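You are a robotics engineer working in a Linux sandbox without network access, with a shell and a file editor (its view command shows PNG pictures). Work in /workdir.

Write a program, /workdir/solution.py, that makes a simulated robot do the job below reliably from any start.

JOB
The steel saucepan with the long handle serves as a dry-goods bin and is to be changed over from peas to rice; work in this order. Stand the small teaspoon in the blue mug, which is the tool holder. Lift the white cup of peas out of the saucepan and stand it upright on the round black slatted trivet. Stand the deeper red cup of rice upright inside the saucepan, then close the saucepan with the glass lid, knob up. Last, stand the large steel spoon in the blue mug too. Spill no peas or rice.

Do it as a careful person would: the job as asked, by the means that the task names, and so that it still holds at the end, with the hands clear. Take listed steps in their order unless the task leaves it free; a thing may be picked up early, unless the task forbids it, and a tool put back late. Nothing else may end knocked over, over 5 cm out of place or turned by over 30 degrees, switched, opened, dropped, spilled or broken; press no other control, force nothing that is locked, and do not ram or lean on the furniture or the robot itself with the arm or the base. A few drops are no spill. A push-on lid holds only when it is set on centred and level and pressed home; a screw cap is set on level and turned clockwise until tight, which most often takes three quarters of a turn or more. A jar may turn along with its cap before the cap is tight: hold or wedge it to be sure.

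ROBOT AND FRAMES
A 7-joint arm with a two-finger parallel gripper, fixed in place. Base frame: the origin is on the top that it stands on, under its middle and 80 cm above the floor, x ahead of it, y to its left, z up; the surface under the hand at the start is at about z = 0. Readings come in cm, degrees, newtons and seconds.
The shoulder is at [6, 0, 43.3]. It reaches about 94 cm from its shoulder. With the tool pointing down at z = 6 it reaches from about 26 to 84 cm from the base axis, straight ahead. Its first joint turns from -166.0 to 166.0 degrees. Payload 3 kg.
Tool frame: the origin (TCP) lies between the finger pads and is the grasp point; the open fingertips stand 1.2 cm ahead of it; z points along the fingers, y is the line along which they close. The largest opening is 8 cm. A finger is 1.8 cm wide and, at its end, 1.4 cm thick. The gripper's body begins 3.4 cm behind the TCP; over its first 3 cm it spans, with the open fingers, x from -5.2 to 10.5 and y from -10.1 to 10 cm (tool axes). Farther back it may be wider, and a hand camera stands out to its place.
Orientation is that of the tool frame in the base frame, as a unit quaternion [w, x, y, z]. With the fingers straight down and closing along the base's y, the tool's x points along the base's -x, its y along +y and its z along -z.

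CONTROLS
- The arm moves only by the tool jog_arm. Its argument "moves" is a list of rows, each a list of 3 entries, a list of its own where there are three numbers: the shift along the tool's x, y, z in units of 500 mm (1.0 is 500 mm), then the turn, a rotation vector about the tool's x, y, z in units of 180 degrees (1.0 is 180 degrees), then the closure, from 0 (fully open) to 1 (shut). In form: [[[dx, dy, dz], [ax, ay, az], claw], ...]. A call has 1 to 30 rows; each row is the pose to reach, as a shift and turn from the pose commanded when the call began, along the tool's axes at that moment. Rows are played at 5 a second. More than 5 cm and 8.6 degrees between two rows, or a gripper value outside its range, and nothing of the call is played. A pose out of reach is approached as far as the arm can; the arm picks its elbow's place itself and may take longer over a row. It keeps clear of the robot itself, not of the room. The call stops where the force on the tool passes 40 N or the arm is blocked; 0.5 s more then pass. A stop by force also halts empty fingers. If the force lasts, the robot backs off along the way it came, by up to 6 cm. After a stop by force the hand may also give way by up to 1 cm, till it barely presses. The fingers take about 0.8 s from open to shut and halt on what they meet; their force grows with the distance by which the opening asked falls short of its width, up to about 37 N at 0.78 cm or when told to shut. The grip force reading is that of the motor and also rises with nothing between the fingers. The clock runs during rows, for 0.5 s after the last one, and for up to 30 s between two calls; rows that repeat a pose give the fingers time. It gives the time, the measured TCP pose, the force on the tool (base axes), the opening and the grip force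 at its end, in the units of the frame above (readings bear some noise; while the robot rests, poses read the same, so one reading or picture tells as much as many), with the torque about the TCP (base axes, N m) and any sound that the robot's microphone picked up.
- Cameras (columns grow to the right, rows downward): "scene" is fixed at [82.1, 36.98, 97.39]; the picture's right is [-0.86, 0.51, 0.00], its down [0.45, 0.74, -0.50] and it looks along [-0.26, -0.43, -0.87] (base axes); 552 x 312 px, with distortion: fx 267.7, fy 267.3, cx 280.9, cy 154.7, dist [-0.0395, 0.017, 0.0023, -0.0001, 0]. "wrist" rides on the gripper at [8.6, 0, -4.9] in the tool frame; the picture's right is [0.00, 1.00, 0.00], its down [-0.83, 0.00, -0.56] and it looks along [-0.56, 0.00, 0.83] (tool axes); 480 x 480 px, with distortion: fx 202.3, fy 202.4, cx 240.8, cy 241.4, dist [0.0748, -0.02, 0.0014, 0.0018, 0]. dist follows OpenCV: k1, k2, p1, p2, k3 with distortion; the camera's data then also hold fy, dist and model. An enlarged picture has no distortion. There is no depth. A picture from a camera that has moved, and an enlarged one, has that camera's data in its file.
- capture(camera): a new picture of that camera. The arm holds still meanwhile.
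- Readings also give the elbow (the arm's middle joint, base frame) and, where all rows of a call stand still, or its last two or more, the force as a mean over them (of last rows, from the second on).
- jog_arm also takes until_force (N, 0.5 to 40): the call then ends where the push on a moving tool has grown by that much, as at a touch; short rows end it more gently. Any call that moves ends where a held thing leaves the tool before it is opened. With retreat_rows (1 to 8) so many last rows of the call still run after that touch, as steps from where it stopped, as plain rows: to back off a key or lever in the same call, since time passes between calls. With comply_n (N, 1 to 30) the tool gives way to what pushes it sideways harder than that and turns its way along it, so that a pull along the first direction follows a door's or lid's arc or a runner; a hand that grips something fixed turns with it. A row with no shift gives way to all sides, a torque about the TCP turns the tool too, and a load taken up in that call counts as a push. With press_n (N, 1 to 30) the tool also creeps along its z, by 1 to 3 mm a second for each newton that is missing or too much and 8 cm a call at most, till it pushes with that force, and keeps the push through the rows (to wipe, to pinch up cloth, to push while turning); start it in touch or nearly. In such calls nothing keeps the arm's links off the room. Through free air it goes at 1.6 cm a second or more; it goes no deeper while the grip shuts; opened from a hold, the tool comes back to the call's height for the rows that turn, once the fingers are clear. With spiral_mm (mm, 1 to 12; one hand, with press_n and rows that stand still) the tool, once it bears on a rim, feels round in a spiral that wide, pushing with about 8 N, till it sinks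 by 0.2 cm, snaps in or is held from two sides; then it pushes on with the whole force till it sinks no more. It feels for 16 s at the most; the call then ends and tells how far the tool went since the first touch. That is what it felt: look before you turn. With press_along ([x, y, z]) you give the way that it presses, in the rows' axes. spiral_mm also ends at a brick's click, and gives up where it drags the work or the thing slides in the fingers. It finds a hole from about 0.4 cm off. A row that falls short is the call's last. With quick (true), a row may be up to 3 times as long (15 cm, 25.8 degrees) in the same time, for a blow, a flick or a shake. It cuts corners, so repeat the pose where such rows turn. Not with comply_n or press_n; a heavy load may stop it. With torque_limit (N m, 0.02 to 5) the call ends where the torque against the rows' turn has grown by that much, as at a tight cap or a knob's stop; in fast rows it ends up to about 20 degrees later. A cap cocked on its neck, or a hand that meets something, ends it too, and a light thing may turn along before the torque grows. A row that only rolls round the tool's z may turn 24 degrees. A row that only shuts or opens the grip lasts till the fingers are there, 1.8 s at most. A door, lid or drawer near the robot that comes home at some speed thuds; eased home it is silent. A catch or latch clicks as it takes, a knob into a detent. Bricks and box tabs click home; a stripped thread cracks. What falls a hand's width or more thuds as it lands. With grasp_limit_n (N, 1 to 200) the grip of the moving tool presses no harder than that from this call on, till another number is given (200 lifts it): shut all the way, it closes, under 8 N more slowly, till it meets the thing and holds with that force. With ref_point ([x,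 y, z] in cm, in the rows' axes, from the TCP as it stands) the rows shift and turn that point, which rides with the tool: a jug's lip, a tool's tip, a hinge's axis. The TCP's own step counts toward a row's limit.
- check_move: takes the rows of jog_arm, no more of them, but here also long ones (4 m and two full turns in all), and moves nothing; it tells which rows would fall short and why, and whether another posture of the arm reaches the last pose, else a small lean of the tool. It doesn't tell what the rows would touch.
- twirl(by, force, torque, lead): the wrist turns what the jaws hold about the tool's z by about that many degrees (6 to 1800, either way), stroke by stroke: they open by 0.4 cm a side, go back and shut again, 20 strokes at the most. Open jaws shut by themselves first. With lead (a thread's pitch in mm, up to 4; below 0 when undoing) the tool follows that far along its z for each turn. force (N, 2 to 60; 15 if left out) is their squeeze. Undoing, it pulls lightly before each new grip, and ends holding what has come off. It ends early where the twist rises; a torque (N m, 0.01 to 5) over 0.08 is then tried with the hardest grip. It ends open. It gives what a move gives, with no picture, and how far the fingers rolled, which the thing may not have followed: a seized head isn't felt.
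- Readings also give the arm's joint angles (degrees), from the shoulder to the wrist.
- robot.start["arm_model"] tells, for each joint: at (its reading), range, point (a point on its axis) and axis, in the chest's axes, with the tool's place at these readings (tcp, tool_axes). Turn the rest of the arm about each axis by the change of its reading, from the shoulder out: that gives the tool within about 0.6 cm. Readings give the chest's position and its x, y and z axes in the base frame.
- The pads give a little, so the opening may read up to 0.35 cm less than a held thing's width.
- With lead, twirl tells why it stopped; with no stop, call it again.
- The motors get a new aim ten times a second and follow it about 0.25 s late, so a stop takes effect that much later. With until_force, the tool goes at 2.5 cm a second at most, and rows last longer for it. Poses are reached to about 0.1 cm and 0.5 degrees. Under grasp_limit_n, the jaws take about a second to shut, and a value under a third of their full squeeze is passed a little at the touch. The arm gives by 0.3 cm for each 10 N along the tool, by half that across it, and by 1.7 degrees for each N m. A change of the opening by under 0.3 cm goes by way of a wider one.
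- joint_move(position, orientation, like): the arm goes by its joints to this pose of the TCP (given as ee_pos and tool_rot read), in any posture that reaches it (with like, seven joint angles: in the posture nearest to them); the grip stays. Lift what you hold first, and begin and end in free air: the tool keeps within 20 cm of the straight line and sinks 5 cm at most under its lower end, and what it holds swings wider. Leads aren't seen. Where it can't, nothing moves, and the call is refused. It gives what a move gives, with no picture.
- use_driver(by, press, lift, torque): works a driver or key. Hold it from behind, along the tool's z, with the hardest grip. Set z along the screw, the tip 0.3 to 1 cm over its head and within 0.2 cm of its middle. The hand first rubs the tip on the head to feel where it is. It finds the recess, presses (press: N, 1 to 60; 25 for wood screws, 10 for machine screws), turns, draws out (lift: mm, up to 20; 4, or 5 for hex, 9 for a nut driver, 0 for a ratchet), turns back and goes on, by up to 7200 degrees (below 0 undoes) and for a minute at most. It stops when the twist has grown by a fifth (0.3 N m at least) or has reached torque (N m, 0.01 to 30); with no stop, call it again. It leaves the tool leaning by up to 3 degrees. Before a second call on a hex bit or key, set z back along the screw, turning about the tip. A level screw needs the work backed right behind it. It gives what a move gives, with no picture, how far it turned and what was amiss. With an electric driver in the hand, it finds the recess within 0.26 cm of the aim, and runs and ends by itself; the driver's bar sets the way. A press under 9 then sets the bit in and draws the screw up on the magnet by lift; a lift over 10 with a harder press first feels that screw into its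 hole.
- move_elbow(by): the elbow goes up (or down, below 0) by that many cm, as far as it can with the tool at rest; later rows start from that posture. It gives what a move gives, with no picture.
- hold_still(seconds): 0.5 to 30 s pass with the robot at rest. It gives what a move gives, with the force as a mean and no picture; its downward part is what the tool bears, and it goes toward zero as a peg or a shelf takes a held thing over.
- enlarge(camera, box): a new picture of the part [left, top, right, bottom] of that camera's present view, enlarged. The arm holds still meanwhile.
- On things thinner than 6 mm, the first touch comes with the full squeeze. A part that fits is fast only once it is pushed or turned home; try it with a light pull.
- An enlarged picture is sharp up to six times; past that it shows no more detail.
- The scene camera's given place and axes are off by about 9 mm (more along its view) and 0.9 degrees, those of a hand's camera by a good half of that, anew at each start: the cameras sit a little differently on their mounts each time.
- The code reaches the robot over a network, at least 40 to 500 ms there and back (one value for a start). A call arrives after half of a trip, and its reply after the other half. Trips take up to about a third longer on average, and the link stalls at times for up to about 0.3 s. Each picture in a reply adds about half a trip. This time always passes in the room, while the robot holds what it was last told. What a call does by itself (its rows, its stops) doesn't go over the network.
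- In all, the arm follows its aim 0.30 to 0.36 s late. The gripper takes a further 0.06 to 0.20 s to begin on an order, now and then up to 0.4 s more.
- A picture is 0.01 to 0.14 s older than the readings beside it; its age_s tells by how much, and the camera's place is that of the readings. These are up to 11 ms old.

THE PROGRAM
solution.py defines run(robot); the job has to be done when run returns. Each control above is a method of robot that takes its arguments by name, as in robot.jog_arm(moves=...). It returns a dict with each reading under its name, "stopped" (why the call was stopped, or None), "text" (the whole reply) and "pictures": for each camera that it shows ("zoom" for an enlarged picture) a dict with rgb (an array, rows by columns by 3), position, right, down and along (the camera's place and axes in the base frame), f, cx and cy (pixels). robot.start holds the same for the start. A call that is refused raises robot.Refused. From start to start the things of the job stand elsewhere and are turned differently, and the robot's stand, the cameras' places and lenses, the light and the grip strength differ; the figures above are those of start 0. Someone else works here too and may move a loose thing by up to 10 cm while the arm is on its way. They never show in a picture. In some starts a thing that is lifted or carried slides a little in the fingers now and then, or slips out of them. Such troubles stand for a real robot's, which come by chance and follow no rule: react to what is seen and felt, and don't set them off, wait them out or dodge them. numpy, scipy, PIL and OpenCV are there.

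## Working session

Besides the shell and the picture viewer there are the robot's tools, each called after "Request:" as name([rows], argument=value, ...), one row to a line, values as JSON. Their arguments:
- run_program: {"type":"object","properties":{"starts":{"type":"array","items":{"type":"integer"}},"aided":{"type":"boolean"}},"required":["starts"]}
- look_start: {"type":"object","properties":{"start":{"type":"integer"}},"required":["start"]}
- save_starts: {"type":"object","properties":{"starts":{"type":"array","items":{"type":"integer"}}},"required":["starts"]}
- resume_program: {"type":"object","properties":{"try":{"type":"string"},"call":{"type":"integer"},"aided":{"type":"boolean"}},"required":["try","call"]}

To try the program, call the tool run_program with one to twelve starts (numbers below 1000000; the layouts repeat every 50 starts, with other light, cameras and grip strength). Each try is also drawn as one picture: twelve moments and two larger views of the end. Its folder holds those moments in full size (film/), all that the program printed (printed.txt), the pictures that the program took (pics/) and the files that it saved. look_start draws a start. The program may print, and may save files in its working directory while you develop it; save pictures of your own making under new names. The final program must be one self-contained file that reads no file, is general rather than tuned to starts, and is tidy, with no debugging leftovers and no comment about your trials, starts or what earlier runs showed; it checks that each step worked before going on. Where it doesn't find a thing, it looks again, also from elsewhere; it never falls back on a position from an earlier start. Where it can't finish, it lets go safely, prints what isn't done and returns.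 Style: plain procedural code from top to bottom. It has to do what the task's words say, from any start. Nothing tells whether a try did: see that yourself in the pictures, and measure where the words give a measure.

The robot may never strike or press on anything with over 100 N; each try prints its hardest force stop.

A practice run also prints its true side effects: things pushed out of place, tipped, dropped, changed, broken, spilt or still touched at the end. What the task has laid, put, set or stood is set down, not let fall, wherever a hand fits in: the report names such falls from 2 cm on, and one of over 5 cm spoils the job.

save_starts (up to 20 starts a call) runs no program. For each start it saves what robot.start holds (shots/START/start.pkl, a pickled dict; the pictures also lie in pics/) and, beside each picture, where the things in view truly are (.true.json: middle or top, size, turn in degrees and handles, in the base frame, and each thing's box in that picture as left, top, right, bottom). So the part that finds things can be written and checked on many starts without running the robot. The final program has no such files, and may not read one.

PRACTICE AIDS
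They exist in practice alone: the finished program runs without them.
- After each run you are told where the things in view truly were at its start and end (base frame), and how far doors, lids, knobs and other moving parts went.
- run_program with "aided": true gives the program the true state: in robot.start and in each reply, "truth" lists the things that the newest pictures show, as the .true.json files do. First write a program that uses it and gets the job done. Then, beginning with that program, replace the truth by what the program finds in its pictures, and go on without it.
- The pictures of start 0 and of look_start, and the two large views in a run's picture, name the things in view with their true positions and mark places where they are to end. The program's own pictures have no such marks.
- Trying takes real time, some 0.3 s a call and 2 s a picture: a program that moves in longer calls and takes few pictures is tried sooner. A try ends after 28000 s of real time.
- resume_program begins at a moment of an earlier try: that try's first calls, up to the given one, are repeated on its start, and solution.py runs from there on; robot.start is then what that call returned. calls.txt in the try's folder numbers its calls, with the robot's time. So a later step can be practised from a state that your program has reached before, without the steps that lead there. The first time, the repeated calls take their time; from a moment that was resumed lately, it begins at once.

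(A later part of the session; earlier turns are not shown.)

```bash
cd /workdir; cat dev/parts/1_geometry.py dev/parts/2_vision.py
```

```text
"""Change a saucepan over from peas to rice.

Lengths are in cm, angles in degrees, forces in N. A tool pose is [x, y, z, yaw, lean, roll]: the tool points down
with its camera opposite to the bearing of the yaw; the lean swings its fingers towards that bearing, the roll to
the left of it. The spot of a thing is [x, y, z of its foot, yaw].
"""
from itertools import product, tee
from types import SimpleNamespace

import cv2
import numpy as np
from scipy.optimize import least_squares
from scipy.spatial.transform import Rotation


class Trouble(Exception):
    """A step of the job could not be done."""


# ---------------------------------------------------------------- geometry

DOWN = np.diag([-1.0, 1.0, -1.0])
UP = np.array([0.0, 0.0, 1.0])


def unit(angle):
    """The level unit vector(s) of that bearing."""
    angle = np.radians(angle)
    return np.stack([np.cos(angle), np.sin(angle), np.zeros_like(angle)], -1)


def bearing(vector):
    return np.degrees(np.arctan2(vector[..., 1], vector[..., 0]))


def span(vector):
    """The level length of the vector(s)."""
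    return np.hypot(vector[..., 0], vector[..., 1])


def wrap(angle):
    return (angle + 180.0) % 360.0 - 180.0


def turning(axis, angle):
    return Rotation.from_rotvec(np.multiply(axis, angle), degrees=True).as_matrix()


def pose(place, yaw, lean=0.0, roll=0.0):
    return np.array([*place[:3], yaw, lean, roll], float)


def shifted(tool, shift):
    return tool + np.r_[shift, 0.0, 0.0, 0.0]


def axes(tool):
    """The tool's x, y and z axes as the columns of a matrix."""
    return turning(UP, tool[3]) @ turning([tool[5], -tool[4], 0.0], 1.0) @ DOWN


def pose_with_axes(place, frame, yaw_near):
    """The pose whose axes are the columns of frame, with its yaw within half a turn of yaw_near."""
    toward, tilt = bearing(frame[:, 2]), np.degrees(np.arccos(np.clip(-frame[2, 2], -1, 1)))
    yaw = bearing(turning(unit(toward + 90), tilt) @ frame @ DOWN[0])
    return pose(place, yaw_near + wrap(yaw - yaw_near), *tilt * unit(toward - yaw)[:2])


def placed(points, spots):
    """Points of a thing in the base frame, for one spot or for each of several."""
    spots = np.asarray(spots, float)[..., None, :]
    ahead, left = unit(spots[..., 3]), unit(spots[..., 3] + 90)
    return spots[..., :3] + points[:, :1] * ahead + points[:, 1:2] * left + points[:, 2:] * UP


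def ring(radius, height, count=72):
    return radius * unit(np.linspace(0, 360, count + 1)) + height * UP


def subdivided(points, parts):
    steps = np.linspace(0, len(points) - 1, parts * (len(points) - 1) + 1)
    return np.stack([np.interp(steps, np.arange(len(points)), column) for column in np.transpose(points)], -1)


# ---------------------------------------------------------------- the things of the job

SPOON_SIDE = np.array([(-9.5, 0, 0.2), (-9.4, 0.4, 0.2), (-9, 0.62, 0.2), (-7.5, 0.63, 0.15), (-6, 0.62, 0.3),
                       (-4, 0.56, 0.6), (-2, 0.47, 0.95), (0, 0.38, 1.35), (2, 0.34, 1.6), (3.3, 0.45, 1.45),
                       (4, 1.35, 1.4), (5, 1.87, 1.4), (6.2, 2.02, 1.4), (7.5, 1.8, 1.38), (8.6, 1.25, 1.35),
                       (9.3, 0.6, 1.35), (9.47, 0, 1.35)])
SPOON_EDGE = subdivided(np.vstack([SPOON_SIDE, SPOON_SIDE[-2::-1] * [1, -1, 1]]), 3)
SPOON_SCALE = {"large spoon": 1.0, "teaspoon": 0.74}
FACE_DOWN = 1.86    # the height of the large spoon's foot when it has fallen on its face
TURNED_OVER = np.array([(1, 0, -0.06), (0, -1, 0), (0, 0, -1)])
OUTLINES = {
    "pea cup": [ring(4.85, 7.4)],
    "rice cup": [ring(4.55, 8.5)],
    "mug": [ring(3.95, 9.5)],
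    "saucepan": [ring(8.95, 9.2)],
    "lid": [ring(9.05, 1.0), ring(7.85, 1.0)],
    "trivet": [ring(8.95, 1.6), ring(8.2, 1.7)],
    "large spoon": [SPOON_EDGE],
    "teaspoon": [SPOON_EDGE * SPOON_SCALE["teaspoon"]],
}
MUG_HANDLE = np.array([(5.6, 0, 7.9), (6.6, 0, 7.3), (7.2, 0, 6.2), (7.2, 0, 5), (6.6, 0, 3.8)])
COLOUR_CHANNEL = {"rice cup": 0, "pea cup": 1, "mug": 2}

# The room that each thing takes, as upright cylinders: x, y, top, radius.
SPOON_BULK = np.array([(-8.8, 0, 0.3, 0.7), (-7, 0, 0.3, 0.7), (-5, 0, 0.5, 0.7), (-3, 0, 0.9, 0.7), (-1, 0, 1.3, 0.7),
                       (1, 0, 1.6, 0.7), (3, 0, 1.8, 0.7), (5.5, 0, 1.5, 2), (7.5, 0, 1.5, 2)])
BULK = {
    "pea cup": np.array([(0, 0, 7.5, 4.8)]),
    "rice cup": np.array([(0, 0, 8.5, 4.5)]),
    "mug": np.array([(0, 0, 9.5, 4), (5.8, 0, 8.6, 2.4)]),
    "saucepan": np.array([(0, 0, 9.3, 9)]),
    "lid": np.array([(0, 0, 1.4, 9), (0, 0, 2.1, 7), (0, 0, 2.7, 5.5), (0, 0, 3.1, 4), (0, 0, 5.8, 2)]),
    "trivet": np.array([(0, 0, 1.8, 9)]),
    "large spoon": SPOON_BULK,
    "teaspoon": SPOON_BULK * SPOON_SCALE["teaspoon"],
}
PAN_FLOOR, TRIVET_TOP, LID_SEAT, MUG_FLOOR = 0.5, 1.8, 9.1, 0.7
CUP_WALLS = {"pea cup": (4.5, 6.9, 8.0), "rice cup": (4.2, 7.5, 6.5)}    # radius, height and slope where it is pinched
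KNOB_HEIGHT = 5.0
GRIP_WIDTHS = {"pea cup": (0.06, 1.2), "rice cup": (0.06, 1.2), "lid": (1.5, 4.6),
               "large spoon": (0.45, 1.7), "teaspoon": (0.45, 1.3)}


# ---------------------------------------------------------------- vision

CELL = 0.25


def mounted(view, mount):
    """Set the view's camera to its given place and axes, corrected by the mount's shift and turn."""
    given = np.stack([view.given["right"], view.given["down"], view.given["along"]], 1)
    view.place = view.given["position"] + given @ mount[:3]
    view.axes = given @ turning(mount[3:], 1.0)
    return view


def read_view(picture, mount):
    """A picture with its edges (strength, at twice the angle of the normal) and its red, green and blue parts."""
    rgb = cv2.GaussianBlur(picture["rgb"].astype(np.float32), (0, 0), 0.7)
    tone = 2 * np.sqrt(rgb + 4)
    slope = cv2.Sobel(tone, -1, 1, 0) + 1j * cv2.Sobel(tone, -1, 0, 1)
    size = np.sqrt(np.mean(abs(slope) ** 2, 2)) + 1e-6
    edges = np.mean(slope ** 2, 2) / (size * (size + 6))
    others = np.maximum(np.roll(rgb, 1, 2), np.roll(rgb, 2, 2))
    colours = rgb > np.float32([1.7, 1.2, 1.4]) * others + 4
    layers = np.dstack([edges.real, edges.imag, np.ones_like(size)]).astype(np.float32)
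    layers[440:] = 0    # the gripper's own body
    return mounted(SimpleNamespace(given=picture, layers=layers, colours=colours.astype(np.float32)), mount)


def pixels(view, points):
    """Where points show in the picture, as column + i * row."""
    seen = (points - view.place) @ view.axes
    x, y = (np.clip(seen[..., k] / np.maximum(seen[..., 2], 1e-3), -1.4, 1.4) for k in (0, 1))
    lens = view.given
    k1, k2, p1, p2, k3 = lens["dist"]
    r = x * x + y * y
    swell = 1 + r * (k1 + r * (k2 + r * k3))
    return (lens["cx"] + lens["f"] * (x * swell + 2 * p1 * x * y + p2 * (r + 2 * x * x))
            + 1j * (lens["cy"] + lens["fy"] * (y * swell + 2 * p2 * x * y + p1 * (r + 2 * y * y))))


def blank_out(view, image, points):
    """Clear the part of one of a view's images that a body with these corners covers."""
    at = pixels(view, points)
    cv2.fillConvexPoly(image, cv2.convexHull(np.int32([at.real, at.imag]).T.copy()), 0)
    return image


def sample(image, at):
    return cv2.remap(image, at.real.astype(np.float32), at.imag.astype(np.float32), cv2.INTER_LINEAR)


def agreement(views, curves):
    """How well curves (each: trials x points x 3) run along the pictures' edges, from -1 to 1 for each trial."""
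    total = count = full = 0
    for view, curve in product(views, curves):
        at = pixels(view, curve)
        found = sample(view.layers, (at[:, 1:] + at[:, :-1]) / 2)
        normal = -np.exp(2j * np.angle(np.diff(at)))
        total = total + np.sum(found[..., 0] * normal.real + found[..., 1] * normal.imag, 1)
        count = count + np.sum(found[..., 2], 1)
        full += at.shape[1]
    return total / np.maximum(count, 0.6 * full)


def climb(views, curves_of, start, steps, first=3):
    """The parameters near start whose curves agree best with the views, and that agreement."""
    best = np.array(start, float)
    for scale, count in ((1, first), (0.5, 2), (0.25, 2), (0.12, 2)):
        offsets = product(*[np.arange(-count, count + 1) * step * scale if step else [0] for step in steps])
        trials = best + np.array(list(offsets))
        scores = agreement(views, curves_of(trials))
        best = trials[scores.argmax()]
    return best, scores.max()


def outlines(name, foot):
    """The curves by which a thing is known; a spoon whose foot is off the counter lies on its face."""
    return [curve @ TURNED_OVER if name in SPOON_SCALE and foot else curve for curve in OUTLINES[name]]


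def refine(views, name, spot, first=3):
    """The best spot for a thing close to a spot, and its agreement."""
    steps = (0.2, 0.2, 0, 1.5 if name in SPOON_SCALE else 0)
    return climb(views, lambda spots: [placed(curve, spots) for curve in outlines(name, spot[2])], spot, steps, first)


def level_grid(centre, half, height):
    ticks = np.arange(-round(half / CELL), round(half / CELL) + 1) * CELL
    return np.stack(np.broadcast_arrays(centre[0] + ticks, centre[1] + ticks[:, None], height), -1)


def edges_from_above(views, grid):
    """The edges of all views, laid onto a level grid."""
    total = count = 0
    for view in views:
        at = pixels(view, grid)
        found = sample(view.layers, at)
        normal = np.sqrt(found[..., 0] + 1j * found[..., 1])
        per_y, per_x = np.gradient(at)
        angle = np.arctan2((normal.conj() * per_y).real, (normal.conj() * per_x).real)
        total = total + abs(normal) ** 2 * np.exp(2j * angle)
        count = count + found[..., 2]
    field = total / np.maximum(count, 0.6 * len(views))
    return cv2.GaussianBlur(np.dstack([field.real, field.imag]).astype(np.float32), (0, 0), 0.7)


def colour_share(views, name, grid):
    """How much of the thing's colour the views show around each cell of the grid."""
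    share = np.mean([sample(view.colours, pixels(view, grid))[..., COLOUR_CHANNEL[name]] for view in views], 0)
    return cv2.GaussianBlur(share, (0, 0), 4 / CELL)


def search(views, name, around, half, taken=()):
    """The best spot for a thing within half of a spot, and its agreement; taken lists (place, radius) to leave out."""
    curves = outlines(name, around[2])
    rim = int(span(curves[0]).max() / CELL) + 2
    grid = level_grid(around, half + rim * CELL, around[2] + curves[0][:, 2].mean())
    field = edges_from_above(views, grid)
    for place, radius in taken:
        field[span(grid - place[:3]) < radius] = 0
    grid = grid[rim:-rim, rim:-rim]
    scores, yaws = np.full(grid.shape[:2], -1, np.float32), np.zeros(grid.shape[:2])
    for yaw in range(0, 360, 4) if name in SPOON_SCALE else [around[3]]:
        stencil = np.zeros((2 * rim + 1, 2 * rim + 1, 2), np.float32)
        for curve in curves:
            curve = placed(curve, [0, 0, 0, yaw])
            column, row = np.rint((curve[1:, :2] + curve[:-1, :2]).T / 2 / CELL).astype(int) + rim
            np.add.at(stencil, (row, column), -unit(2 * bearing(np.diff(curve, axis=0)))[:, :2] / len(curve))
        match = cv2.matchTemplate(field, stencil, cv2.TM_CCORR) / len(curves)
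        yaws[match > scores] = yaw
        scores = np.maximum(scores, match)
    if name in COLOUR_CHANNEL:
        scores *= np.minimum(1, colour_share(views, name, grid - 4 * UP) / 0.1)
    fits = []
    for _ in range(4):
        cell = np.unravel_index(scores.argmax(), scores.shape)
        if scores[cell] > 0.1 or not fits:
            fits.append(refine(views, name, [*grid[cell][:2], around[2], yaws[cell]]))
        scores[span(grid - grid[cell]) < 1.5] = -1
    return max(fits, key=lambda fit: fit[1])


def calibrate(views, spots, mount, first):
    """The mount of the hand camera with which all views see the round things at the same spots."""
    sightings = []
    for view, (index, name) in product(views, enumerate(spots)):
        spot, score = refine([view], name, spots[name], first)
        if score > 0.45:
            height = spot[2] + OUTLINES[name][0][0, 2]
            sightings.append((view, index, height, pixels(view, np.r_[spot[:2], height])))

    def misses(guess):
        for view in views:
            mounted(view, guess[:6])
        centres = guess[6:].reshape(-1, 2)
        off = np.array([pixels(view, np.r_[centres[k], height]) - at for view, k, height, at in sightings])
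        return np.r_[off.real, off.imag, 0.3 * guess[:6]]

    guess = np.r_[mount, np.ravel([spot[:2] for spot in spots.values()])]
    for tolerance in (2.0, 0.5):
        guess = least_squares(misses, guess, loss="cauchy", f_scale=tolerance).x
    misses(guess)
    for spot, centre in zip(spots.values(), guess[6:].reshape(-1, 2)):
        spot[:2] = centre
    return guess[:6]
```

```bash
cd /workdir; cat dev/parts/3_arm.py dev/parts/4_find.py
```

```text
# ---------------------------------------------------------------- the arm and the room it needs

SHOULDER = np.array([6.0, 0.0, 43.3])
FOLDED, STRAIGHT = 21.5, 71.9    # the least and the greatest distance from shoulder to wrist
HAND_LENGTH, WRIST_OFFSET, SIDE_PIECE = 20.7, 8.8, 8.5
FINGERTIP, HALF_PAD = 1.2, 0.9
FULL_GRIP = 200
GENTLY = dict(step=1.2, turn=4)    # the pace for a filled cup
BASE_PLATE = np.array([(-20, -13, 0), (14.8, 21.7, 10.2)])    # two corners of the robot's own mounting plate

# The hand as balls in the tool frame: x, y, z, radius.
HAND = np.array([(x, y, -3.4, 0) for x in np.linspace(-3.1, 3.1, 5) for y in np.linspace(-10.1, 10.1, 9)]
                + [(x, y, -9.3, 1.2) for x in (-3.1, 3.1) for y in np.linspace(-10.1, 10.1, 9)]
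                + [(x, y, z, 0) for x in (-5.2, 7, 10.5) for y in (-4, 0, 4) for z in (-3.4, -9)]
                + [(0, 0, z, 5.5) for z in (-13, -18, -24)])


def outward(place):
    """The bearing of a place from the shoulder."""
    return bearing(place[:3] - SHOULDER)


def distance(place):
    """The level distance of a place from the shoulder."""
    return span(place[:3] - SHOULDER)


def wrist_yaw(yaw, place):
    """The same yaw, counted from the middle of the range that the wrist has at that place."""
    return outward(place) + 45 + wrap(yaw - outward(place) - 45)


def wrist_places(tool, swivels):
    """The wrist and the forearm's side piece, swivelled about the hand from their place nearest to the shoulder."""
    along = axes(tool)[:, 2]
    top = tool[:3] - HAND_LENGTH * along
    left = np.cross(SHOULDER - top, along)
    left = turning(np.outer(swivels, along), 1.0) @ left / np.linalg.norm(left)
    wrists = top + WRIST_OFFSET * np.cross(along, left)
    return wrists, wrists - SIDE_PIECE * left


def stretch(tool):
    """The distance from shoulder to wrist at a pose, with the elbow up."""
    return np.linalg.norm(wrist_places(tool, [0])[0] - SHOULDER)


def in_reach(*poses, spare=0.4):
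    return all(FOLDED < stretch(tool) < STRAIGHT - spare and abs(tool[3] - outward(tool) - 45) < 158 for tool in poses)


def eased(tool):
    """The pose, moved in or out as far as it takes to keep the elbow off both ends of its range."""
    while stretch(tool) < FOLDED + 1.5:
        tool = shifted(tool, 0.25 * unit(outward(tool)))
    return shifted(tool, min(0, STRAIGHT - 1 - stretch(tool)) * unit(outward(tool)))


def obstacles(job, without=()):
    """The cylinders of all things that stand or lie about."""
    rows = [np.c_[placed(BULK[name][:, :3], spot), BULK[name][:, 3]]
            for name, spot in job.spots.items() if name not in without and name != job.held]
    if job.in_mug and "mug" not in without:
        rows.append([[*job.spots["mug"][:2], 20 * SPOON_SCALE[job.in_mug[-1]], 5.5]])
    return np.vstack(rows)


def gap(balls, cylinders):
    """The least distance between any of the balls and any of the upright cylinders."""
    beside = np.maximum(span(balls[:, None] - cylinders) - cylinders[:, 3], 0)
    above = np.maximum(balls[:, None, 2] - cylinders[:, 2], 0)
    return np.min(np.hypot(beside, above) - balls[:, 3:])


def plate_gap(balls):
    return np.min(np.linalg.norm(balls[:, :3] - np.clip(balls[:, :3], *BASE_PLATE), axis=1) - balls[:, 3])


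def free_room(balls, cylinders):
    """How near balls come to the cylinders, the counter or the robot's plate."""
    return min(gap(balls, cylinders), np.min(balls[:, 2] - balls[:, 3]), plate_gap(balls))


def carried(balls, tool):
    """Balls of the tool frame in the base frame."""
    return np.c_[tool[:3] + balls[:, :3] @ axes(tool).T, balls[:, 3]]


def forearm(tool):
    """Wrist and forearm as balls, in every posture that the arm may choose for a pose."""
    wrists, sides = wrist_places(tool, np.arange(-100, 101, 20))
    lengths = np.linalg.norm(wrists - SHOULDER, axis=1)
    possible = lengths < max(STRAIGHT, lengths.min() + 0.8)
    ends = np.vstack([wrists[possible], sides[possible]])
    return np.c_[np.vstack([ends, ends + 0.15 * (SHOULDER - ends)]), np.full(2 * len(ends), 5.2)]


def clearance(job, poses, opening=0.0, touching=()):
    """How near hand, wrist and forearm come to anything at these poses. The fingers may meet what touching names."""
    everything, untouched = obstacles(job), obstacles(job, touching)
    fingers = np.array([(0, side * (opening / 2 + out), z, 1)
                        for side in (-1, 1) for out, z in ((0.6, 0.2), (1.4, -2.4))])
    least = np.inf
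    for tool in poses:
        body = np.vstack([carried(HAND, tool), forearm(tool)])
        least = min(least, free_room(body, everything), gap(carried(fingers, tool), untouched))
    return least


def between(start, stops, step, turn):
    """Poses from start through the stops, no farther apart than step and turn."""
    path = []
    for stop in stops:
        change = stop - start
        count = max(np.linalg.norm(change[:3]) / step, (abs(change[3]) + np.hypot(*change[4:])) / turn, 0.5)
        path += list(np.linspace(start, stop, int(np.ceil(count - 1e-6)) + 1)[1:])
        start = stop
    return path


def as_rows(job, path):
    """Poses as rows of a call; the rotation vectors run on past half a turn without a jump."""
    frame, rows, last = axes(job.tool), [], np.zeros(3)
    for tool in path:
        turn = Rotation.from_matrix(frame.T @ axes(tool)).as_rotvec() / np.pi
        last = min(turn, turn * (1 - 2 / max(np.linalg.norm(turn), 1e-6)), key=lambda way: np.linalg.norm(way - last))
        rows.append([((tool[:3] - job.tool[:3]) @ frame / 50).tolist(), last.tolist(), 1 - job.opening / 8])
    return rows


def note(job, reply, yaw_near):
    """Keep the robot's newest readings and the pose of its tool."""
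    w, x, y, z = reply["tool_rot"]
    job.reply = reply
    job.tool = pose_with_axes(reply["ee_pos"], Rotation.from_quat([x, y, z, w]).as_matrix(), yaw_near)


def jog(job, *stops, step=3.8, turn=7.5, rest=1, **options):
    """Move through the poses; False if a force or the arm's reach ended the move."""
    path = list(stops) or [job.tool]
    while path:
        path = between(job.tool, path, step, turn)
        part, path = path[:20], path[20:]
        rows = as_rows(job, part if path else part + part[-1:] * rest)
        note(job, job.robot.jog_arm(moves=rows, **options), part[-1][3])
        if job.held and not holds(job):
            lost, job.held = job.held, None
            raise Trouble(f"the fingers have lost the {lost}")
        if "left the tool" in str(job.reply["stopped"]):    # it is still there, and has only shifted
            path = part[1 + np.linalg.norm(part - job.tool, axis=1).argmin():] + path
        elif job.reply["stopped"] or "out of reach" in job.reply["text"]:
            return False
    return True


def go(job, *stops, **options):
    if not jog(job, *stops, **options):
        raise Trouble(f"the arm was held up ({job.reply['stopped'] or 'out of reach'})")


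def touch(job, stop, force, step=0.15):
    """Feel towards a pose; True if something was met on the way."""
    return not jog(job, stop, step=step, until_force=force) and bool(job.reply["stopped"])


def grip(job, force=FULL_GRIP):
    job.opening = 0.0
    jog(job, rest=3, grasp_limit_n=force)


def holds(job):
    """Whether the opening and the grip force fit the thing that the hand should hold."""
    least, most = GRIP_WIDTHS[job.held]
    return least < job.reply["grip_width"] < most and job.reply["finger_force"] > 0.45


def release(job, opening):
    job.held, job.load, job.opening = None, None, opening
    jog(job, rest=3, grasp_limit_n=FULL_GRIP)


def withdraw(job, shift):
    """Take the fingers out of a narrow place, then open them and rise."""
    jog(job, shifted(job.tool, shift), step=1)
    job.opening = 8.0
    jog(job, eased(shifted(job.tool, 4 * UP)), eased(shifted(job.tool, 8 * UP)))


def load_room(job, poses):
    """How near what the hand holds comes to anything at these poses."""
    return free_room(np.vstack([carried(job.load, tool) for tool in poses]), obstacles(job)) if job.held else np.inf


def route(job, goal):
    """The lowest way up, across and down to a pose on which the hand and what it holds stay clear."""
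    lowest = max(job.tool[2], goal[2])
    for height in np.arange(lowest, max(lowest, 40) + 1, 3):
        first, last = (shifted(tool, (height - tool[2]) * UP) for tool in (job.tool, goal))
        across = [eased(tool) for tool in [first] + between(first, [last], 3, 12)]
        if min(clearance(job, across, 8), load_room(job, across)) > 2:
            break
    return [eased(tool) for tool in between(job.tool, [first, last, goal], 10, 30)[:-1]] + [goal]


def arm_can(job, stops):
    """Ask the robot whether its joints allow the way through these poses."""
    reply = job.robot.check_move(moves=as_rows(job, between(job.tool, stops, 25, 40)[:30]))
    return "every row is in reach" in reply["text"]


def travel(job, goal):
    """Go to a pose in free air, over whatever is on the way, and end with the elbow up."""
    if np.linalg.norm(goal[:3] - job.tool[:3]) < 2 and np.abs(goal[3:] - job.tool[3:]).max() < 8:
        go(job, goal)
    else:
        go(job, *route(job, goal), **(GENTLY if job.held in CUP_WALLS else {}))
        note(job, job.robot.move_elbow(by=30), goal[3])


def straighten_arm(job):
    """Near its base the arm may fold up or wind its shoulder round; unwind it high over the counter."""
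    joints = job.reply["joint angles"]
    if not job.held and (max(abs(joints[2]), abs(joints[4])) > 50 or joints[3] > 168):
        up, out = max(0, 40 - job.tool[2]), max(0, 42 - distance(job.tool))
        jog(job, shifted(job.tool, up * UP + out * unit(outward(job.tool))))
        home = pose(50 * unit(job.edge[3] - 90) + 42 * UP, job.edge[3] - 45)
        x, y, z, w = Rotation.from_matrix(axes(home)).as_quat().tolist()
        like = [job.edge[3] - 90, 10, 0, 110, 0, 60, -45]
        note(job, job.robot.joint_move(position=home[:3].tolist(), orientation=[w, x, y, z], like=like), home[3])


def choose(job, plans):
    """Of (cost, poses), the poses of the cheapest that the arm can travel to and follow; None if there is none."""
    for _, poses in sorted(plans, key=lambda plan: plan[0])[:25]:
        if arm_can(job, route(job, poses[0]) + poses[1:]):
            return poses
    return None


def effort(job, tool):
    """A cost for a pose: leaning the hand, and turning it from where it is."""
    return np.hypot(*tool[4:]) / 20 + abs(tool[3] - job.tool[3]) / 300


# ---------------------------------------------------------------- finding things

SEEN = 0.42     # the agreement from which a thing counts as found

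# The heights at which the foot of each thing may be.
FEET = {"pea cup": (0, PAN_FLOOR, TRIVET_TOP), "rice cup": (0, PAN_FLOOR), "lid": (0, LID_SEAT),
        "mug": (0,), "trivet": (0,), "saucepan": (0,),
        **{name: (0, FACE_DOWN * scale) for name, scale in SPOON_SCALE.items()}}

# Distance from the base, bearing, height, yaw and lean (camera up) of the poses that overlook the counter.
OVERLOOKS = [(58, 18, 42, -90, 12), (48, 15, 43, 0, 14), (50, -10, 43, 0, 14),
             (62, -8, 42, 90, 15), (52, 0, 42, 180, 25), (74, 8, 38, 180, 42)]


def look(job):
    """A view of the hand camera, without the parts that the fingers or a held cup hide."""
    view = read_view(job.robot.capture(camera="wrist")["pictures"]["wrist"], job.mount)
    finger = np.array([(x, job.reply["grip_width"] / 2 + y, z, 0) for x in (-1.1, 1.1)
                       for y, z in ((-0.1, 1.3), (1.6, 1.3), (-0.1, -3), (3, -3))])
    for balls in [finger, finger * [1, -1, 1, 1]] + ([job.load] if job.held in CUP_WALLS else []):
        blank_out(view, view.layers, carried(balls, job.tool)[:, :3])
    return view


def overlook(job, heading, stations):
    views = []
    for radius, side, height, yaw, lean in stations:
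        jog(job, pose(radius * unit(heading + side) + height * UP, heading + side + yaw, -lean))
        views.append(look(job))
    return views


def coloured_spot(views, name, around):
    """Roughly where a cup or the mug stands, by its colour."""
    grid = level_grid(around, 55, 4.5)
    share = colour_share(views, name, grid)
    return np.r_[grid[np.unravel_index(share.argmax(), share.shape)][:2], 0, 0]


def taken_by_others(job, name):
    """The places where other things would mislead the search for this one."""
    alike = {"lid": ["trivet"], "trivet": ["lid"], "pea cup": ["rice cup", "mug"], "rice cup": ["mug"]}
    others = ["lid", "trivet", "saucepan", *SPOON_SCALE] if name in SPOON_SCALE else alike.get(name, [])
    return [(placed(cylinder[None, :3], job.spots[other])[0], cylinder[3] + 0.3)
            for other in others if other not in (name, job.held) and other in job.spots for cylinder in BULK[other]]


def counter_edge(views, spots):
    """The counter's front edge, which runs past the trivet and the lid: a point on it and the bearing across it."""
    middle = (spots["trivet"][:3] + spots["lid"][:3]) / 2
    across = bearing(spots["lid"] - spots["trivet"]) + 90
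    if unit(across) @ (middle - spots["saucepan"][:3]) < 0:
        across += 180
    line = np.linspace([0, -35, 0], [0, 35, 0], 60)
    (offset, across), score = climb(
        views, lambda trials: [placed(line, np.c_[middle + trials[:, :1] * unit(trials[:, 1]), trials[:, 1]])],
        [14, across], (0.35, 0.6), 34)
    return np.r_[middle + offset * unit(across), across], score


def handle_bearing(views, mug):
    """The way that the mug's handle points."""
    trials = np.array([[*mug[:3], yaw] for yaw in range(0, 360, 4)])
    body = placed(np.vstack([ring(4.4, 0), ring(4.4, 9.5)]), mug)
    handles = placed(MUG_HANDLE, trials)
    blue = [sample(blank_out(view, view.colours.copy(), body), pixels(view, handles)) for view in views]
    return trials[np.mean(blue, (0, 2))[:, COLOUR_CHANNEL["mug"]].argmax(), 3]


def grain(views, spot):
    """How much the edges around a spot all run one way, as the trivet's slats do."""
    return np.linalg.norm(edges_from_above(views, level_grid(spot, 5, TRIVET_TOP)).mean((0, 1)))


def depth(job, places):
    """How far places lie in from the counter's front edge."""
    return (job.edge[:3] - places[..., :3]) @ unit(job.edge[3])


def read_survey(job, views, middle):
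    """Find all things and the hand camera's true mount; returns the names of what stayed doubtful."""
    job.spots = spots = {name: coloured_spot(views, name, middle) for name in COLOUR_CHANNEL}
    spots["saucepan"] = spots["pea cup"].copy()
    spots["pea cup"][2] = PAN_FLOOR
    job.mount = calibrate(views, spots, job.mount, 18)
    first = search(views, "trivet", middle, 60)[0]
    second = search(views, "trivet", middle, 60, [(first, 10)])[0]
    spots["lid"], spots["trivet"] = sorted((first, second), key=lambda spot: grain(views, spot))
    job.mount = calibrate(views, spots, job.mount, 7)
    spots["mug"][3] = handle_bearing(views, spots["mug"])
    scores = {name: max(refine([view], name, spot)[1] for view in views) for name, spot in spots.items()}
    job.edge, scores["counter's edge"] = counter_edge(views, spots)
    for name in SPOON_SCALE:
        spots[name], scores[name] = search(views, name, middle, 42, taken_by_others(job, name))
    return [name for name, score in scores.items() if score < 0.9 * SEEN]


def survey(job):
    """Overlook the part of the counter that the scene camera watches, until all things of the job are found."""
    scene = job.robot.start["pictures"]["scene"]
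    watched = scene["position"] - scene["along"] * scene["position"][2] / scene["along"][2]
    go(job, shifted(job.tool, (43 - job.tool[2]) * UP))
    views = overlook(job, bearing(watched) - 10, OVERLOOKS[1:2])
    job.heading = bearing(coloured_spot(views + [read_view(scene, np.zeros(6))], "pea cup", watched)) + 10
    for swing in (0, 14, -14):
        doubtful = read_survey(job, overlook(job, job.heading + swing, OVERLOOKS), np.r_[65 * unit(job.heading), 0])
        if not doubtful:
            return
    raise Trouble("not found: " + ", ".join(doubtful))


def viewpoints(job, place, away):
    """Plans for poses that have a place in the middle of the picture, best from a side other than those in away."""
    tilts = [job.grasp[0][4:]] if job.held in CUP_WALLS else [(lean, 0) for lean in (-40, -20, 0, 20)]
    plans = []
    for yaw, (lean, roll), far in product(range(-90, 181, 45), tilts, (30, 40, 52)):
        tool = pose(place, outward(place) + yaw, lean, roll)
        tool[:3] -= axes(tool) @ ([8.6, 0, -4.9] + far * np.array([-0.45, 0, 0.89]))
        if (tool[2] > 20 and distance(tool) > 32 and depth(job, tool) < 42 and in_reach(tool, spare=2)
                and min(clearance(job, [tool], 8), load_room(job, [tool])) > 2):
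            near = sum(max(0, 25 - np.linalg.norm(tool[:3] - other[:3])) for other in away)
            plans.append((far / 10 + abs(lean + 25) / 25 + near / 4 + abs(tool[3] - job.tool[3]) / 300, [tool]))
    return plans


def sight(job, views, name, half, feet, least=SEEN):
    """Search the views for a thing with its foot at one of those heights, and note where it is."""
    around = job.spots[name]
    fits = [search(views, name, np.r_[around[:2], foot, around[3]], half, taken_by_others(job, name)) for foot in feet]
    spot, score = max(fits, key=lambda fit: fit[1])
    if score > least:
        job.spots[name] = spot
    return score > least


def locate(job, name):
    """Find a thing near where it was last seen; failing that, look from elsewhere and farther around."""
    if not sight(job, [look(job)], name, 12, FEET[name] if name in SPOON_SCALE else job.spots[name][2:3]):
        look_around_for(job, name)


def look_around_for(job, name):
    """Look for a thing from up to four other sides, in ever wider circles."""
    stood, views = [job.tool], []
    for half in (20, 30, 45, 45):
        straighten_arm(job)
        poses = choose(job, viewpoints(job, job.spots[name][:3], stood))
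        if poses:
            travel(job, poses[0])
            stood.append(job.tool)
            views.append(look(job))
            if sight(job, views[-1:], name, half, FEET[name]) or sight(job, views, name, half, FEET[name]):
                return
    raise Trouble(f"the {name} is not to be seen")


def review(job):
    """Look at all things again, since any of them may have been moved into the way."""
    travel(job, pose(50 * unit(job.heading) + 43 * UP, job.heading))
    views = overlook(job, job.heading, OVERLOOKS[1:])
    for name, spot in list(job.spots.items()):
        sight(job, views, name, 12, spot[2:3])
    job.spots["mug"][3] = handle_bearing(views, job.spots["mug"])


def check_unmoved(job, name):
    """A last look from close by, before the hand acts on where a thing was seen."""
    views, spot = [look(job)], job.spots[name]
    found, score = search(views, name, spot, 11, taken_by_others(job, name))
    if span(found - spot) > 1 and score > refine(views, name, spot)[1] + 0.18:
        job.spots[name] = found if score > SEEN else spot
        raise Trouble(f"the {name} has moved")


def line_up(job, name, planner, *details):
    """Go to the first pose of a plan, look at the thing from there and plan anew, until it stays where it was seen."""
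    for _ in range(4):
        poses, before = planner(job, *details), job.spots[name]
        if poses is None:
            look_around_for(job, name)
            break
        travel(job, poses[0])
        locate(job, name)
        change = job.spots[name] - before
        slight = np.all(abs(change) < (0.25, 0.25, 0.1, 1.5))
        nudged = [(0, [shifted(tool, change[:3]) for tool in poses])] if slight else []
        poses = span(change) < 1.5 and (planner(job, *details) or choose(job, nudged))
        if poses:
            travel(job, poses[0])
            return poses
    raise Trouble(f"the hand finds no way to the {name}")
```

```bash
cd /workdir; cat dev/parts/5_skills.py
```

```text
# ---------------------------------------------------------------- cups and lid: take and set down

HOVER = 10 * UP


def lower(job, *stops):
    """Go down into a narrow place, and stop at anything that is in the way."""
    if not jog(job, *stops, step=1.5, until_force=5) and job.tool[2] > stops[-1][2] + 0.5:
        raise Trouble("something is in the hand's way")


def front_bias(job, tool):
    """A cost for a hand that reaches in behind the things, where the stove and the kitchen's other things stand."""
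    return depth(job, carried(HAND, tool)).max() / 10


def fold_bias(tool):
    """A cost for a pose so near the base that the arm is all but folded up."""
    return max(0, FOLDED + 3 - stretch(tool))


def plan_cup_pinch(job, name):
    """Poses that come down with one finger inside a cup's wall and one outside."""
    radius, height, slope = CUP_WALLS[name]
    plans = []
    for side, flip in product(job.edge[3] + np.arange(-60, 61, 15), (-1, 1)):
        place = job.spots[name][:3] + radius * unit(side) + height * UP
        tool = pose(place, wrist_yaw(side + 90 * flip, place), 0, slope * flip)
        hover, over = shifted(tool, HOVER), shifted(tool, 3 * UP)
        room = clearance(job, [tool], 2.2, [name, "saucepan"] if name == "pea cup" else [name])
        towards_lid = -unit(tool[3]) @ unit(bearing(job.spots["lid"] - job.spots["trivet"]))
        if in_reach(over, tool) and room > 0.2:
            cost = front_bias(job, tool) + fold_bias(hover) / 2 - min(room, 2) - towards_lid
            plans.append((cost, [eased(hover), over, tool]))
    return choose(job, plans)


def plan_knob_grasp(job):
    """Poses that come down round the lid's knob."""
    place = job.spots["lid"][:3] + KNOB_HEIGHT * UP
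    most = distance(job.spots["saucepan"]) - 21    # the lean that the wrist can keep up over the saucepan
    plans = []
    for yaw, lean in product(outward(place) + np.arange(-90, 181, 30), (0, 12, 22, 30, 36, 42)):
        tool = pose(place, yaw, -lean)
        if lean < most and in_reach(tool) and clearance(job, [tool], 7, ["lid"]) > 0.6:
            plans.append((effort(job, tool), [shifted(tool, HOVER), tool]))
    return choose(job, plans)


def take(job, name, poses, opening):
    """Close on a cup or on the lid at the last of the poses, and lift it a little."""
    job.opening = opening
    go(job, poses[0], rest=3, grasp_limit_n=FULL_GRIP)
    lower(job, *poses[1:])
    check_unmoved(job, name)
    grip(job)
    top, radius = BULK[name][0, 2:]
    hull = placed(np.vstack([ring(radius, 0, 24), ring(radius, top, 24)]), job.spots[name])
    across = axes(job.tool)[:, 0]    # the fingers centre the thing only along the line on which they close
    job.held, job.grasp = name, (shifted(poses[-1], across * (across @ (job.tool - poses[-1])[:3])), job.spots[name])
    job.load = np.c_[(hull - poses[-1][:3]) @ axes(poses[-1]), np.zeros(len(hull))]
    go(job, shifted(job.tool, 2 * UP), step=0.5)


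def standing_place(job, support):
    """The place nearest to the middle of the support that is not too near the robot and its plate."""
    for far, way in product(np.arange(0, 5.1, 0.25), range(0, 360, 15)):
        place = job.spots[support][:3] + far * unit(way)
        if plate_gap(np.array([[*place, BULK[job.held][0, 3]]])) > 0.6 and distance(place) > 20.6:
            return place
    raise Trouble(f"there is no room on the {support}")


def plan_set_down(job, support, height, above):
    """Poses that stand the held thing, as level as it was taken, at that height on the support."""
    grasp, spot = job.grasp
    foot, plans = standing_place(job, support) + height * UP, []
    for swing in range(-180, 180, 15):
        place = foot + turning(UP, swing) @ (grasp[:3] - spot[:3])
        tool = pose(place, wrist_yaw(grasp[3] + swing, place), *grasp[4:])
        room = clearance(job, [tool], job.reply["grip_width"] + 2, [support, "rice cup"]) if in_reach(tool) else 0
        if room > 0.2:
            hover = shifted(tool, above * UP)
            cost = effort(job, tool) + front_bias(job, tool) / 3 + fold_bias(hover) - min(room, 2)
            plans.append((cost, [eased(hover), tool]))
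    return choose(job, plans)


def set_down(job, support, height, above, opening):
    """Carry the held thing to the support, lower it until the support bears it, and let go."""
    name = job.held
    _, goal = line_up(job, support, plan_set_down, support, height, above)
    lower(job, shifted(goal, 1.5 * UP))
    check_unmoved(job, support)
    if not touch(job, shifted(goal, -1.2 * UP), 4):
        raise Trouble(f"the {support} is not under the {name}")
    job.spots[name] = np.r_[standing_place(job, support)[:2], height, 0]
    release(job, opening)
    withdraw(job, 3 * UP)


def stands_on(job, name, support, height, within):
    return span(job.spots[name] - job.spots[support]) < within and job.spots[name][2] == height


def move_cup(job, name, support, height, above):
    if job.held != name:
        take(job, name, line_up(job, name, plan_cup_pinch, name), 2.2)
    set_down(job, support, height, above, 2.0)
    locate(job, name)
    if not stands_on(job, name, support, height, 5.5):
        raise Trouble(f"the {name} does not stand squarely on the {support}")


# ---------------------------------------------------------------- sliding things along the counter

LEANS = (25, 18, 34, 40, 45)    # of a hand that reaches out with its fingertips


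def fingertip_pose(point, yaw, lean):
    """The pose, camera up by the lean, in which the lowest edge of the fingertips is at a point."""
    tool = pose(point, yaw, -lean)
    return shifted(tool, -axes(tool) @ [-HALF_PAD * np.sign(lean), 0, FINGERTIP])


def level(job, stops):
    """The same poses at the tool's present height."""
    return [shifted(stop, (job.tool[2] - stop[2]) * UP) for stop in stops]


def drag(job, name, force, planner, *details):
    """Press the shut fingertips onto a thing and slide it."""
    hover, start, end = line_up(job, name, planner, *details)
    job.opening = 0.0
    go(job, hover, rest=3, grasp_limit_n=FULL_GRIP)
    lower(job, shifted(start, 1.5 * UP))
    check_unmoved(job, name)
    if touch(job, shifted(start, -1.2 * UP), 2):
        press = dict(press_n=force, press_along=(-UP @ axes(job.tool)).tolist())
        jog(job, rest=5, **press)
        jog(job, *level(job, [end]), step=0.6, turn=2.5, rest=2, **press)
        job.spots[name] = job.spots[name] + np.r_[(end - start)[:2] / 2, 0, 0]
    withdraw(job, 3 * UP)
    locate(job, name)


def plan_lid_drag(job):
    """Poses that draw the lid closer by its near rim."""
    lid = job.spots["lid"]
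    plans = []
    for aside, lean, goal in product(range(-45, 46, 15), (30, 26, 36, 42), (81, 83, 84.5, 88)):
        pull = outward(lid) + 180 + aside
        shift = (distance(lid) - goal) / np.cos(np.radians(aside)) * unit(pull)
        start = fingertip_pose(lid[:3] + 8.45 * unit(pull) + 1.15 * UP, wrist_yaw(pull - aside / 2, lid), lean)
        slide = between(start, [shifted(start, shift)], 2, 8)
        rims = np.array([(*(lid[:3] + tool[:3] - start[:3]), 9) for tool in slide])
        if distance(lid) > goal + 1 and in_reach(start) and 7 < depth(job, rims[-1]) < 18.5:
            room = clearance(job, [start] + slide, 0, ["lid"])
            crowded = max(0, 0.5 - gap(rims, obstacles(job, ["lid"])))
            if room > 0.3:
                cost = abs(aside) / 15 + abs(lean - 31) / 12 + goal / 3 + 3 * crowded
                plans.append((cost, [shifted(start, HOVER), start, slide[-1]]))
    return choose(job, plans)


# ---------------------------------------------------------------- spoons

PINCH = {"teaspoon": 3.2, "large spoon": 4.2}    # how far from the end of its handle a spoon is pinched
LIGHT_PINCH = 3.9    # the force up to which it swings between the pads
HINGE = 58    # the angle to which it is raised
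PRESS_POINTS = np.array([(6.2, 0, 1.4), (-6.5, 0, 0.3), (8.9, 0, 1.2)])    # bowl, handle and tip, the surest first


def section(name):
    """The width of a lying spoon, and the height of its edges, at the rear of the pads, where they bear on it."""
    length, half, top = SPOON_SIDE.T * SPOON_SCALE[name]
    at = length[0] + PINCH[name] - HALF_PAD
    return 1.95 * np.interp(at, length, half), np.interp(at, length, top) - 0.1


def pinch_plans(job, name, spot, margin=0.0, sides=(-1, 1)):
    """Plans to pinch the handle of a spoon at that spot, with the bowl on either side of the hand (1: the camera's)."""
    place = placed(np.array([[PINCH[name] - 9.5 * SPOON_SCALE[name], 0, FINGERTIP - spot[2]]]), spot)[0]
    inward = depth(job, np.array([place, place - 4 * unit(spot[3])])).min()    # should it slip, it skids handle first
    plans = []
    for rank, side in enumerate(sides):
        tool = pose(place, wrist_yaw(spot[3] + 90 + 90 * side, place))
        swung = [pose(place, tool[3] + way * 8 * margin) for way in (-1, 1)]
        if in_reach(*swung, spare=0.4 + margin) and inward > 1.5 + margin:
            room = clearance(job, [tool], section(name)[0] + 1.2, [name])
            if room > 0.5 + margin / 2:
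                plans.append((rank - min(room, 3) / 2, [shifted(tool, HOVER), tool]))
    return plans


def plan_pinch(job, name):
    return choose(job, pinch_plans(job, name, job.spots[name]))


def spoon_room(job, name, spot, without=()):
    """How near a spoon at that spot comes to other things, and to the two edges of the counter's free strip."""
    balls = np.c_[placed(BULK[name][:, :3], spot) * [1, 1, 0], BULK[name][:, 3]]
    inward = depth(job, balls)
    return np.array([gap(balls, obstacles(job, [name, *without])), inward.min() - 1, 25 - inward.max()])


def slid(spot, point, slide):
    """A spot or a pose after a turn about a point and a shift; the slide is [x, y, z, turn]."""
    return np.r_[point + slide[:3] + turning(UP, slide[3]) @ (spot[:3] - point), spot[3] + slide[3], spot[4:]]


def apart(spot, other):
    """A measure for the shift and the turn between two spots."""
    return span(spot - other) + abs(wrap(spot[3] - other[3])) / 2


def spots_around(spot):
    return [spot + np.r_[turning(UP, outward(spot)) @ [ahead, left, 0], turn]
            for ahead, left, turn in product(range(-26, 15, 2), range(-14, 15, 2), range(-90, 91, 30))]


def ways_to_press(job, name, point):
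    """The poses in which the fingertips can press on a lying spoon at that point."""
    tools = [fingertip_pose(point, wrist_yaw(job.spots[name][3] + yaw, point), lean)
             for yaw, lean in product(range(0, 360, 15), (0, -18, *LEANS)) if depth(job, point) > 0.8]
    return [tool for tool in tools if in_reach(tool, spare=0.2) and clearance(job, [tool], 0, [name]) > 0.4]


def slide_plans(job, name, starts, point, slide):
    """Plans for the hand to make a slide from any of those starts."""
    plans = []
    for start in starts:
        end = slid(start, point, slide)
        if in_reach(end, spare=0.2) and clearance(job, [end], 0, [name]) > 0.4:
            room = clearance(job, between(start, [end], 3, 15), 0, [name])
            askew = abs(np.sin(np.radians(start[3] - job.spots[name][3])))
            if room > 0.4:
                plans.append((effort(job, start) + askew - min(room, 2), [shifted(start, HOVER), start, end]))
    return plans


def plan_slide(job, name, goals):
    """Poses that slide a spoon to the first of those spots that it can be slid to."""
    spot = job.spots[name]
    least = np.minimum(0.6, spoon_room(job, name, spot) - 0.2)
    for press, untried in zip(PRESS_POINTS[:, None] * SPOON_SCALE[name] - spot[2] * UP, tee(goals, len(PRESS_POINTS))):
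        point = placed(press, spot)[0]
        starts = ways_to_press(job, name, point)
        for goal in untried if starts else ():
            slide = np.r_[placed(press, goal)[0] - point, wrap(goal[3] - spot[3])]
            way = (slid(spot, point, part * slide) for part in np.linspace(1, 0.1, 10))
            if all(all(spoon_room(job, name, passed) > least) for passed in way):
                poses = choose(job, slide_plans(job, name, starts, point, slide))
                if poses:
                    return poses
    return None


def plan_slide_to_pinch(job, name, least=1):
    """A short slide that brings a spoon to where its handle can be pinched, best not too near the robot."""
    now = job.spots[name]
    spots = [spot for spot in spots_around(now) if apart(spot, now) > least]
    spots.sort(key=lambda spot: apart(spot, now) + 2 * max(0, 48 - distance(spot)))
    goals = (spot for margin, spot in product((1.5, 0.5), spots)
             if min(spoon_room(job, name, spot)) > margin / 2 and pinch_plans(job, name, spot, margin))
    return plan_slide(job, name, goals)


def plan_slide_aside(job, name):
    """The slide that takes the large spoon out of the way between the robot and another thing."""
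    spot, way = job.spots["large spoon"], job.spots[name][:3] - 10 * unit(outward(job.spots[name]))
    spots = np.array([spot] + spots_around(spot))
    room = np.minimum(10, span(placed(SPOON_BULK[:, :3], spots) - way).min(1))
    order = np.argsort([apart(goal, spot) / 10 for goal in spots] - room)
    return plan_slide(job, "large spoon", spots[order[room[order] > room[0] + 2]])


def held_points(job, points):
    """Points of the held spoon in the tool frame, once it has swung about the rear of the pads."""
    height, foot = section(job.held)[1], job.spots[job.held][2]
    along = points[:, 0] + 9.5 * SPOON_SCALE[job.held] - PINCH[job.held] + HALF_PAD
    above = (points[:, 2] - height) * (-1 if foot else 1)
    cos, sin, _ = unit(HINGE)
    return np.c_[job.side * (along * cos + above * sin - HALF_PAD), points[:, 1],
                 FINGERTIP - height - foot / 2 + along * sin - above * cos]


def pinch_lightly(job, name, low):
    """Press a spoon flat, then close on its edges so lightly that it can swing in the fingers."""
    width = 0.93 * section(name)[0]
    touch(job, low, 3)
    go(job, shifted(job.tool, 0.6 * UP), step=0.2)
    job.opening = width + 1.3
    jog(job, rest=2)
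    touch(job, shifted(low, -0.6 * UP), 2)
    down = job.tool[2] < low[2] + 0.4
    if job.spots[name][2]:    # a spoon on its face has its handle in the air
        go(job, shifted(job.tool, job.spots[name][2] / 2 * UP))
    for tried in range(14 if down else 0):
        job.opening = width
        jog(job, rest=3)
        force = job.reply["finger_force"]
        if 2 - tried / 20 < force < LIGHT_PINCH:
            return
        job.opening, width = width + 1, width + (min(force - 3, 5) / 80 if force > 0.6 else -0.05)
        jog(job, rest=2)
    release(job, width + 1.3)
    raise Trouble(f"the fingers get no hold on the {name}")


def tighten(job):
    """Turn a light pinch into a firm grip. From so narrow an opening the gripper does not heed every order."""
    for force in (10, 13, 16):
        grip(job, force)
        if job.reply["finger_force"] > 8:
            grip(job)
            return True
    return False


def has_swung(job, low):
    """Whether the held spoon points down as it should: set a little steeper, its tip must meet the counter."""
    tool = pose(low, low[3], 15 * job.side)
    points = held_points(job, OUTLINES[job.held][0]) @ axes(tool).T
    tool = eased(shifted(tool, -points[points[:, 2].argmin()] - low[2] * UP))
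    above, below = shifted(tool, 1.5 * UP), shifted(tool, -1.3 * UP)
    if clearance(job, [below], 2) < 0.5 or not arm_can(job, [above, below]):
        return True
    go(job, above)
    met = touch(job, below, 1.5, 0.2)
    go(job, above)
    return met


def lay_flat(job, low):
    """Go down with the held spoon, which gives way between the pads as its bowl meets the counter, and let go."""
    name, yaw = job.held, low[3] + 90 + 90 * job.side
    job.held, job.spots[name] = None, np.r_[low[:2] + (9.5 * SPOON_SCALE[name] - PINCH[name]) * unit(yaw)[:2], 0, yaw]
    jog(job, shifted(low, 0.4 * UP), step=0.8, turn=3, until_force=10)
    release(job, job.reply["grip_width"] + 1.2)
    withdraw(job, 3 * UP)
    locate(job, name)


def take_spoon(job, name):
    """Pinch the handle, raise it with the bowl left on the counter, and hold the spoon fast at that angle."""
    job.takes += 1
    if job.takes % 3 == 0 and plan_slide_to_pinch(job, name, 3):    # it is not to be had where it lies
        drag(job, name, 4, plan_slide_to_pinch, name, 3)
    for _ in range(5):
        if plan_pinch(job, name):
            break
        if name == "teaspoon" and not plan_slide_to_pinch(job, name):
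            drag(job, "large spoon", 4, plan_slide_aside, name)
        else:
            drag(job, name, 4, plan_slide_to_pinch, name)
    hover, low = line_up(job, name, plan_pinch, name)
    job.opening = 0.0
    go(job, hover, rest=3, grasp_limit_n=FULL_GRIP)
    lower(job, shifted(low, (1.2 + job.spots[name][2]) * UP))
    check_unmoved(job, name)
    pinch_lightly(job, name, low)
    job.held, job.side = name, 1 if abs(wrap(low[3] - job.spots[name][3])) > 90 else -1
    job.load = np.c_[held_points(job, BULK[name][:, :3] * [1, 1, 0.5]), BULK[name][:, 3]]
    rise = held_points(job, OUTLINES[name][0])[:, 2].max() - FINGERTIP - job.spots[name][2] / 2
    go(job, shifted(job.tool, rise * UP), step=0.8, rest=3)
    raised, firm = job.tool, tighten(job)
    if firm:
        go(job, shifted(raised, 2 * UP))
    if not (firm and has_swung(job, low)):
        go(job, raised)
        lay_flat(job, low)
        raise Trouble(f"the {name} does not sit right in the fingers")
    job.takes = 0


def plan_lay_down(job):
    """Poses that lay the held spoon on a free spot, where it can be taken anew."""
    name, plans = job.held, []
    for far, inward, turn in product(range(46, 76, 3), (7, 11, 15, 19), range(0, 360, 30)):
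        place = SHOULDER * [1, 1, 0] + far * unit(job.edge[3] - 90)
        spot = np.r_[place + (depth(job, place) - inward) * unit(job.edge[3]), job.edge[3] + turn]
        room = min(*spoon_room(job, name, spot), 72 - distance(placed(SPOON_SIDE * SPOON_SCALE[name], spot)).max())
        if room < 1 or not pinch_plans(job, name, spot, 1.5, [-1]):
            continue
        for cost, (_, low) in pinch_plans(job, name, spot, 0.5, [job.side]):
            start = pose(low, low[3], -8 * job.side)
            start[2] -= np.min(held_points(job, OUTLINES[name][0]) @ axes(start)[2]) + low[2]
            plans.append((cost - min(room, 4) + effort(job, start), [shifted(start, 3 * UP), start, low]))
    return choose(job, plans)


def lay_down(job):
    """Lay the held spoon back on the counter, bowl first."""
    poses = plan_lay_down(job)
    if poses is None:
        raise Trouble(f"there is no room to lay the {job.held} down")
    above, start, low = poses
    travel(job, above)
    touch(job, start, 4, 0.5)
    grip(job, 1)
    lay_flat(job, low)


def plan_into_mug(job):
    """Poses to see the mug from, over it and just under its floor, with the held spoon leaning back a little.

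    A last one, deeper still, only makes sure that no joint comes near its end.
    """
    mug = job.spots["mug"]
    tip = held_points(job, SPOON_SIDE[-1:] * SPOON_SCALE[job.held])[0]
    slant = np.degrees(np.arctan2(job.side * tip[0], tip[2] - FINGERTIP))
    plans = []
    for swing, tilt in product(range(-90, 91, 15), (4, 8, 12, 16, 20)):
        heading = outward(mug) + swing
        tool = pose(mug, wrist_yaw(heading + 90 - 90 * job.side, mug), job.side * (slant + tilt))
        ahead = 1.0 if job.in_mug else tilt / 7 - 2
        aside = 0.7 * np.sin(2.1 * job.attempt) * len(job.in_mug)
        tool[:3] += ahead * unit(heading) + aside * unit(heading + 90) + MUG_FLOOR * UP - axes(tool) @ tip
        above, below = shifted(tool, (11 + 5 * len(job.in_mug)) * UP), shifted(tool, -1.2 * UP)
        if in_reach(tool, below) and clearance(job, [tool], 3, ["mug"]) > 0.5:
            back = shifted(above, -8 * (job.side > 0) * unit(heading))
            plans.append((abs(swing) / 30 + abs(tilt - 7) / 4, [back, above, below, shifted(below, -1.5 * UP)]))
    return choose(job, plans)


def lower_into_mug(job, above, below):
    """Feel down until the spoon stands on the mug's floor."""
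    try:
        landed = touch(job, below, 2, 0.4) and job.tool[2] < below[2] + 2.7
    except Trouble:    # it has slipped out right over the mug, and a look will tell where it went
        return
    if not landed:
        go(job, shifted(job.tool, (above[2] - job.tool[2]) * UP), step=1.5)
        raise Trouble(f"the {job.held} does not go down onto the mug's floor")
    check_unmoved(job, "mug")


def stand_spoon(job, name):
    if job.held and (job.attempt % 3 == 2 or not plan_into_mug(job)):
        lay_down(job)
    if not job.held:
        take_spoon(job, name)
    _, above, below, _ = line_up(job, "mug", plan_into_mug)
    go(job, above)
    lower_into_mug(job, above, below)
    release(job, 3.0)
    withdraw(job, -4 * axes(job.tool)[:, 2])
    job.spots[name] = job.spots["mug"]
    if sight(job, [look(job)], name, 16, FEET[name], SEEN + 0.13):
        raise Trouble(f"the {name} has fallen beside the mug")
    job.in_mug.append(name)
    del job.spots[name]
```

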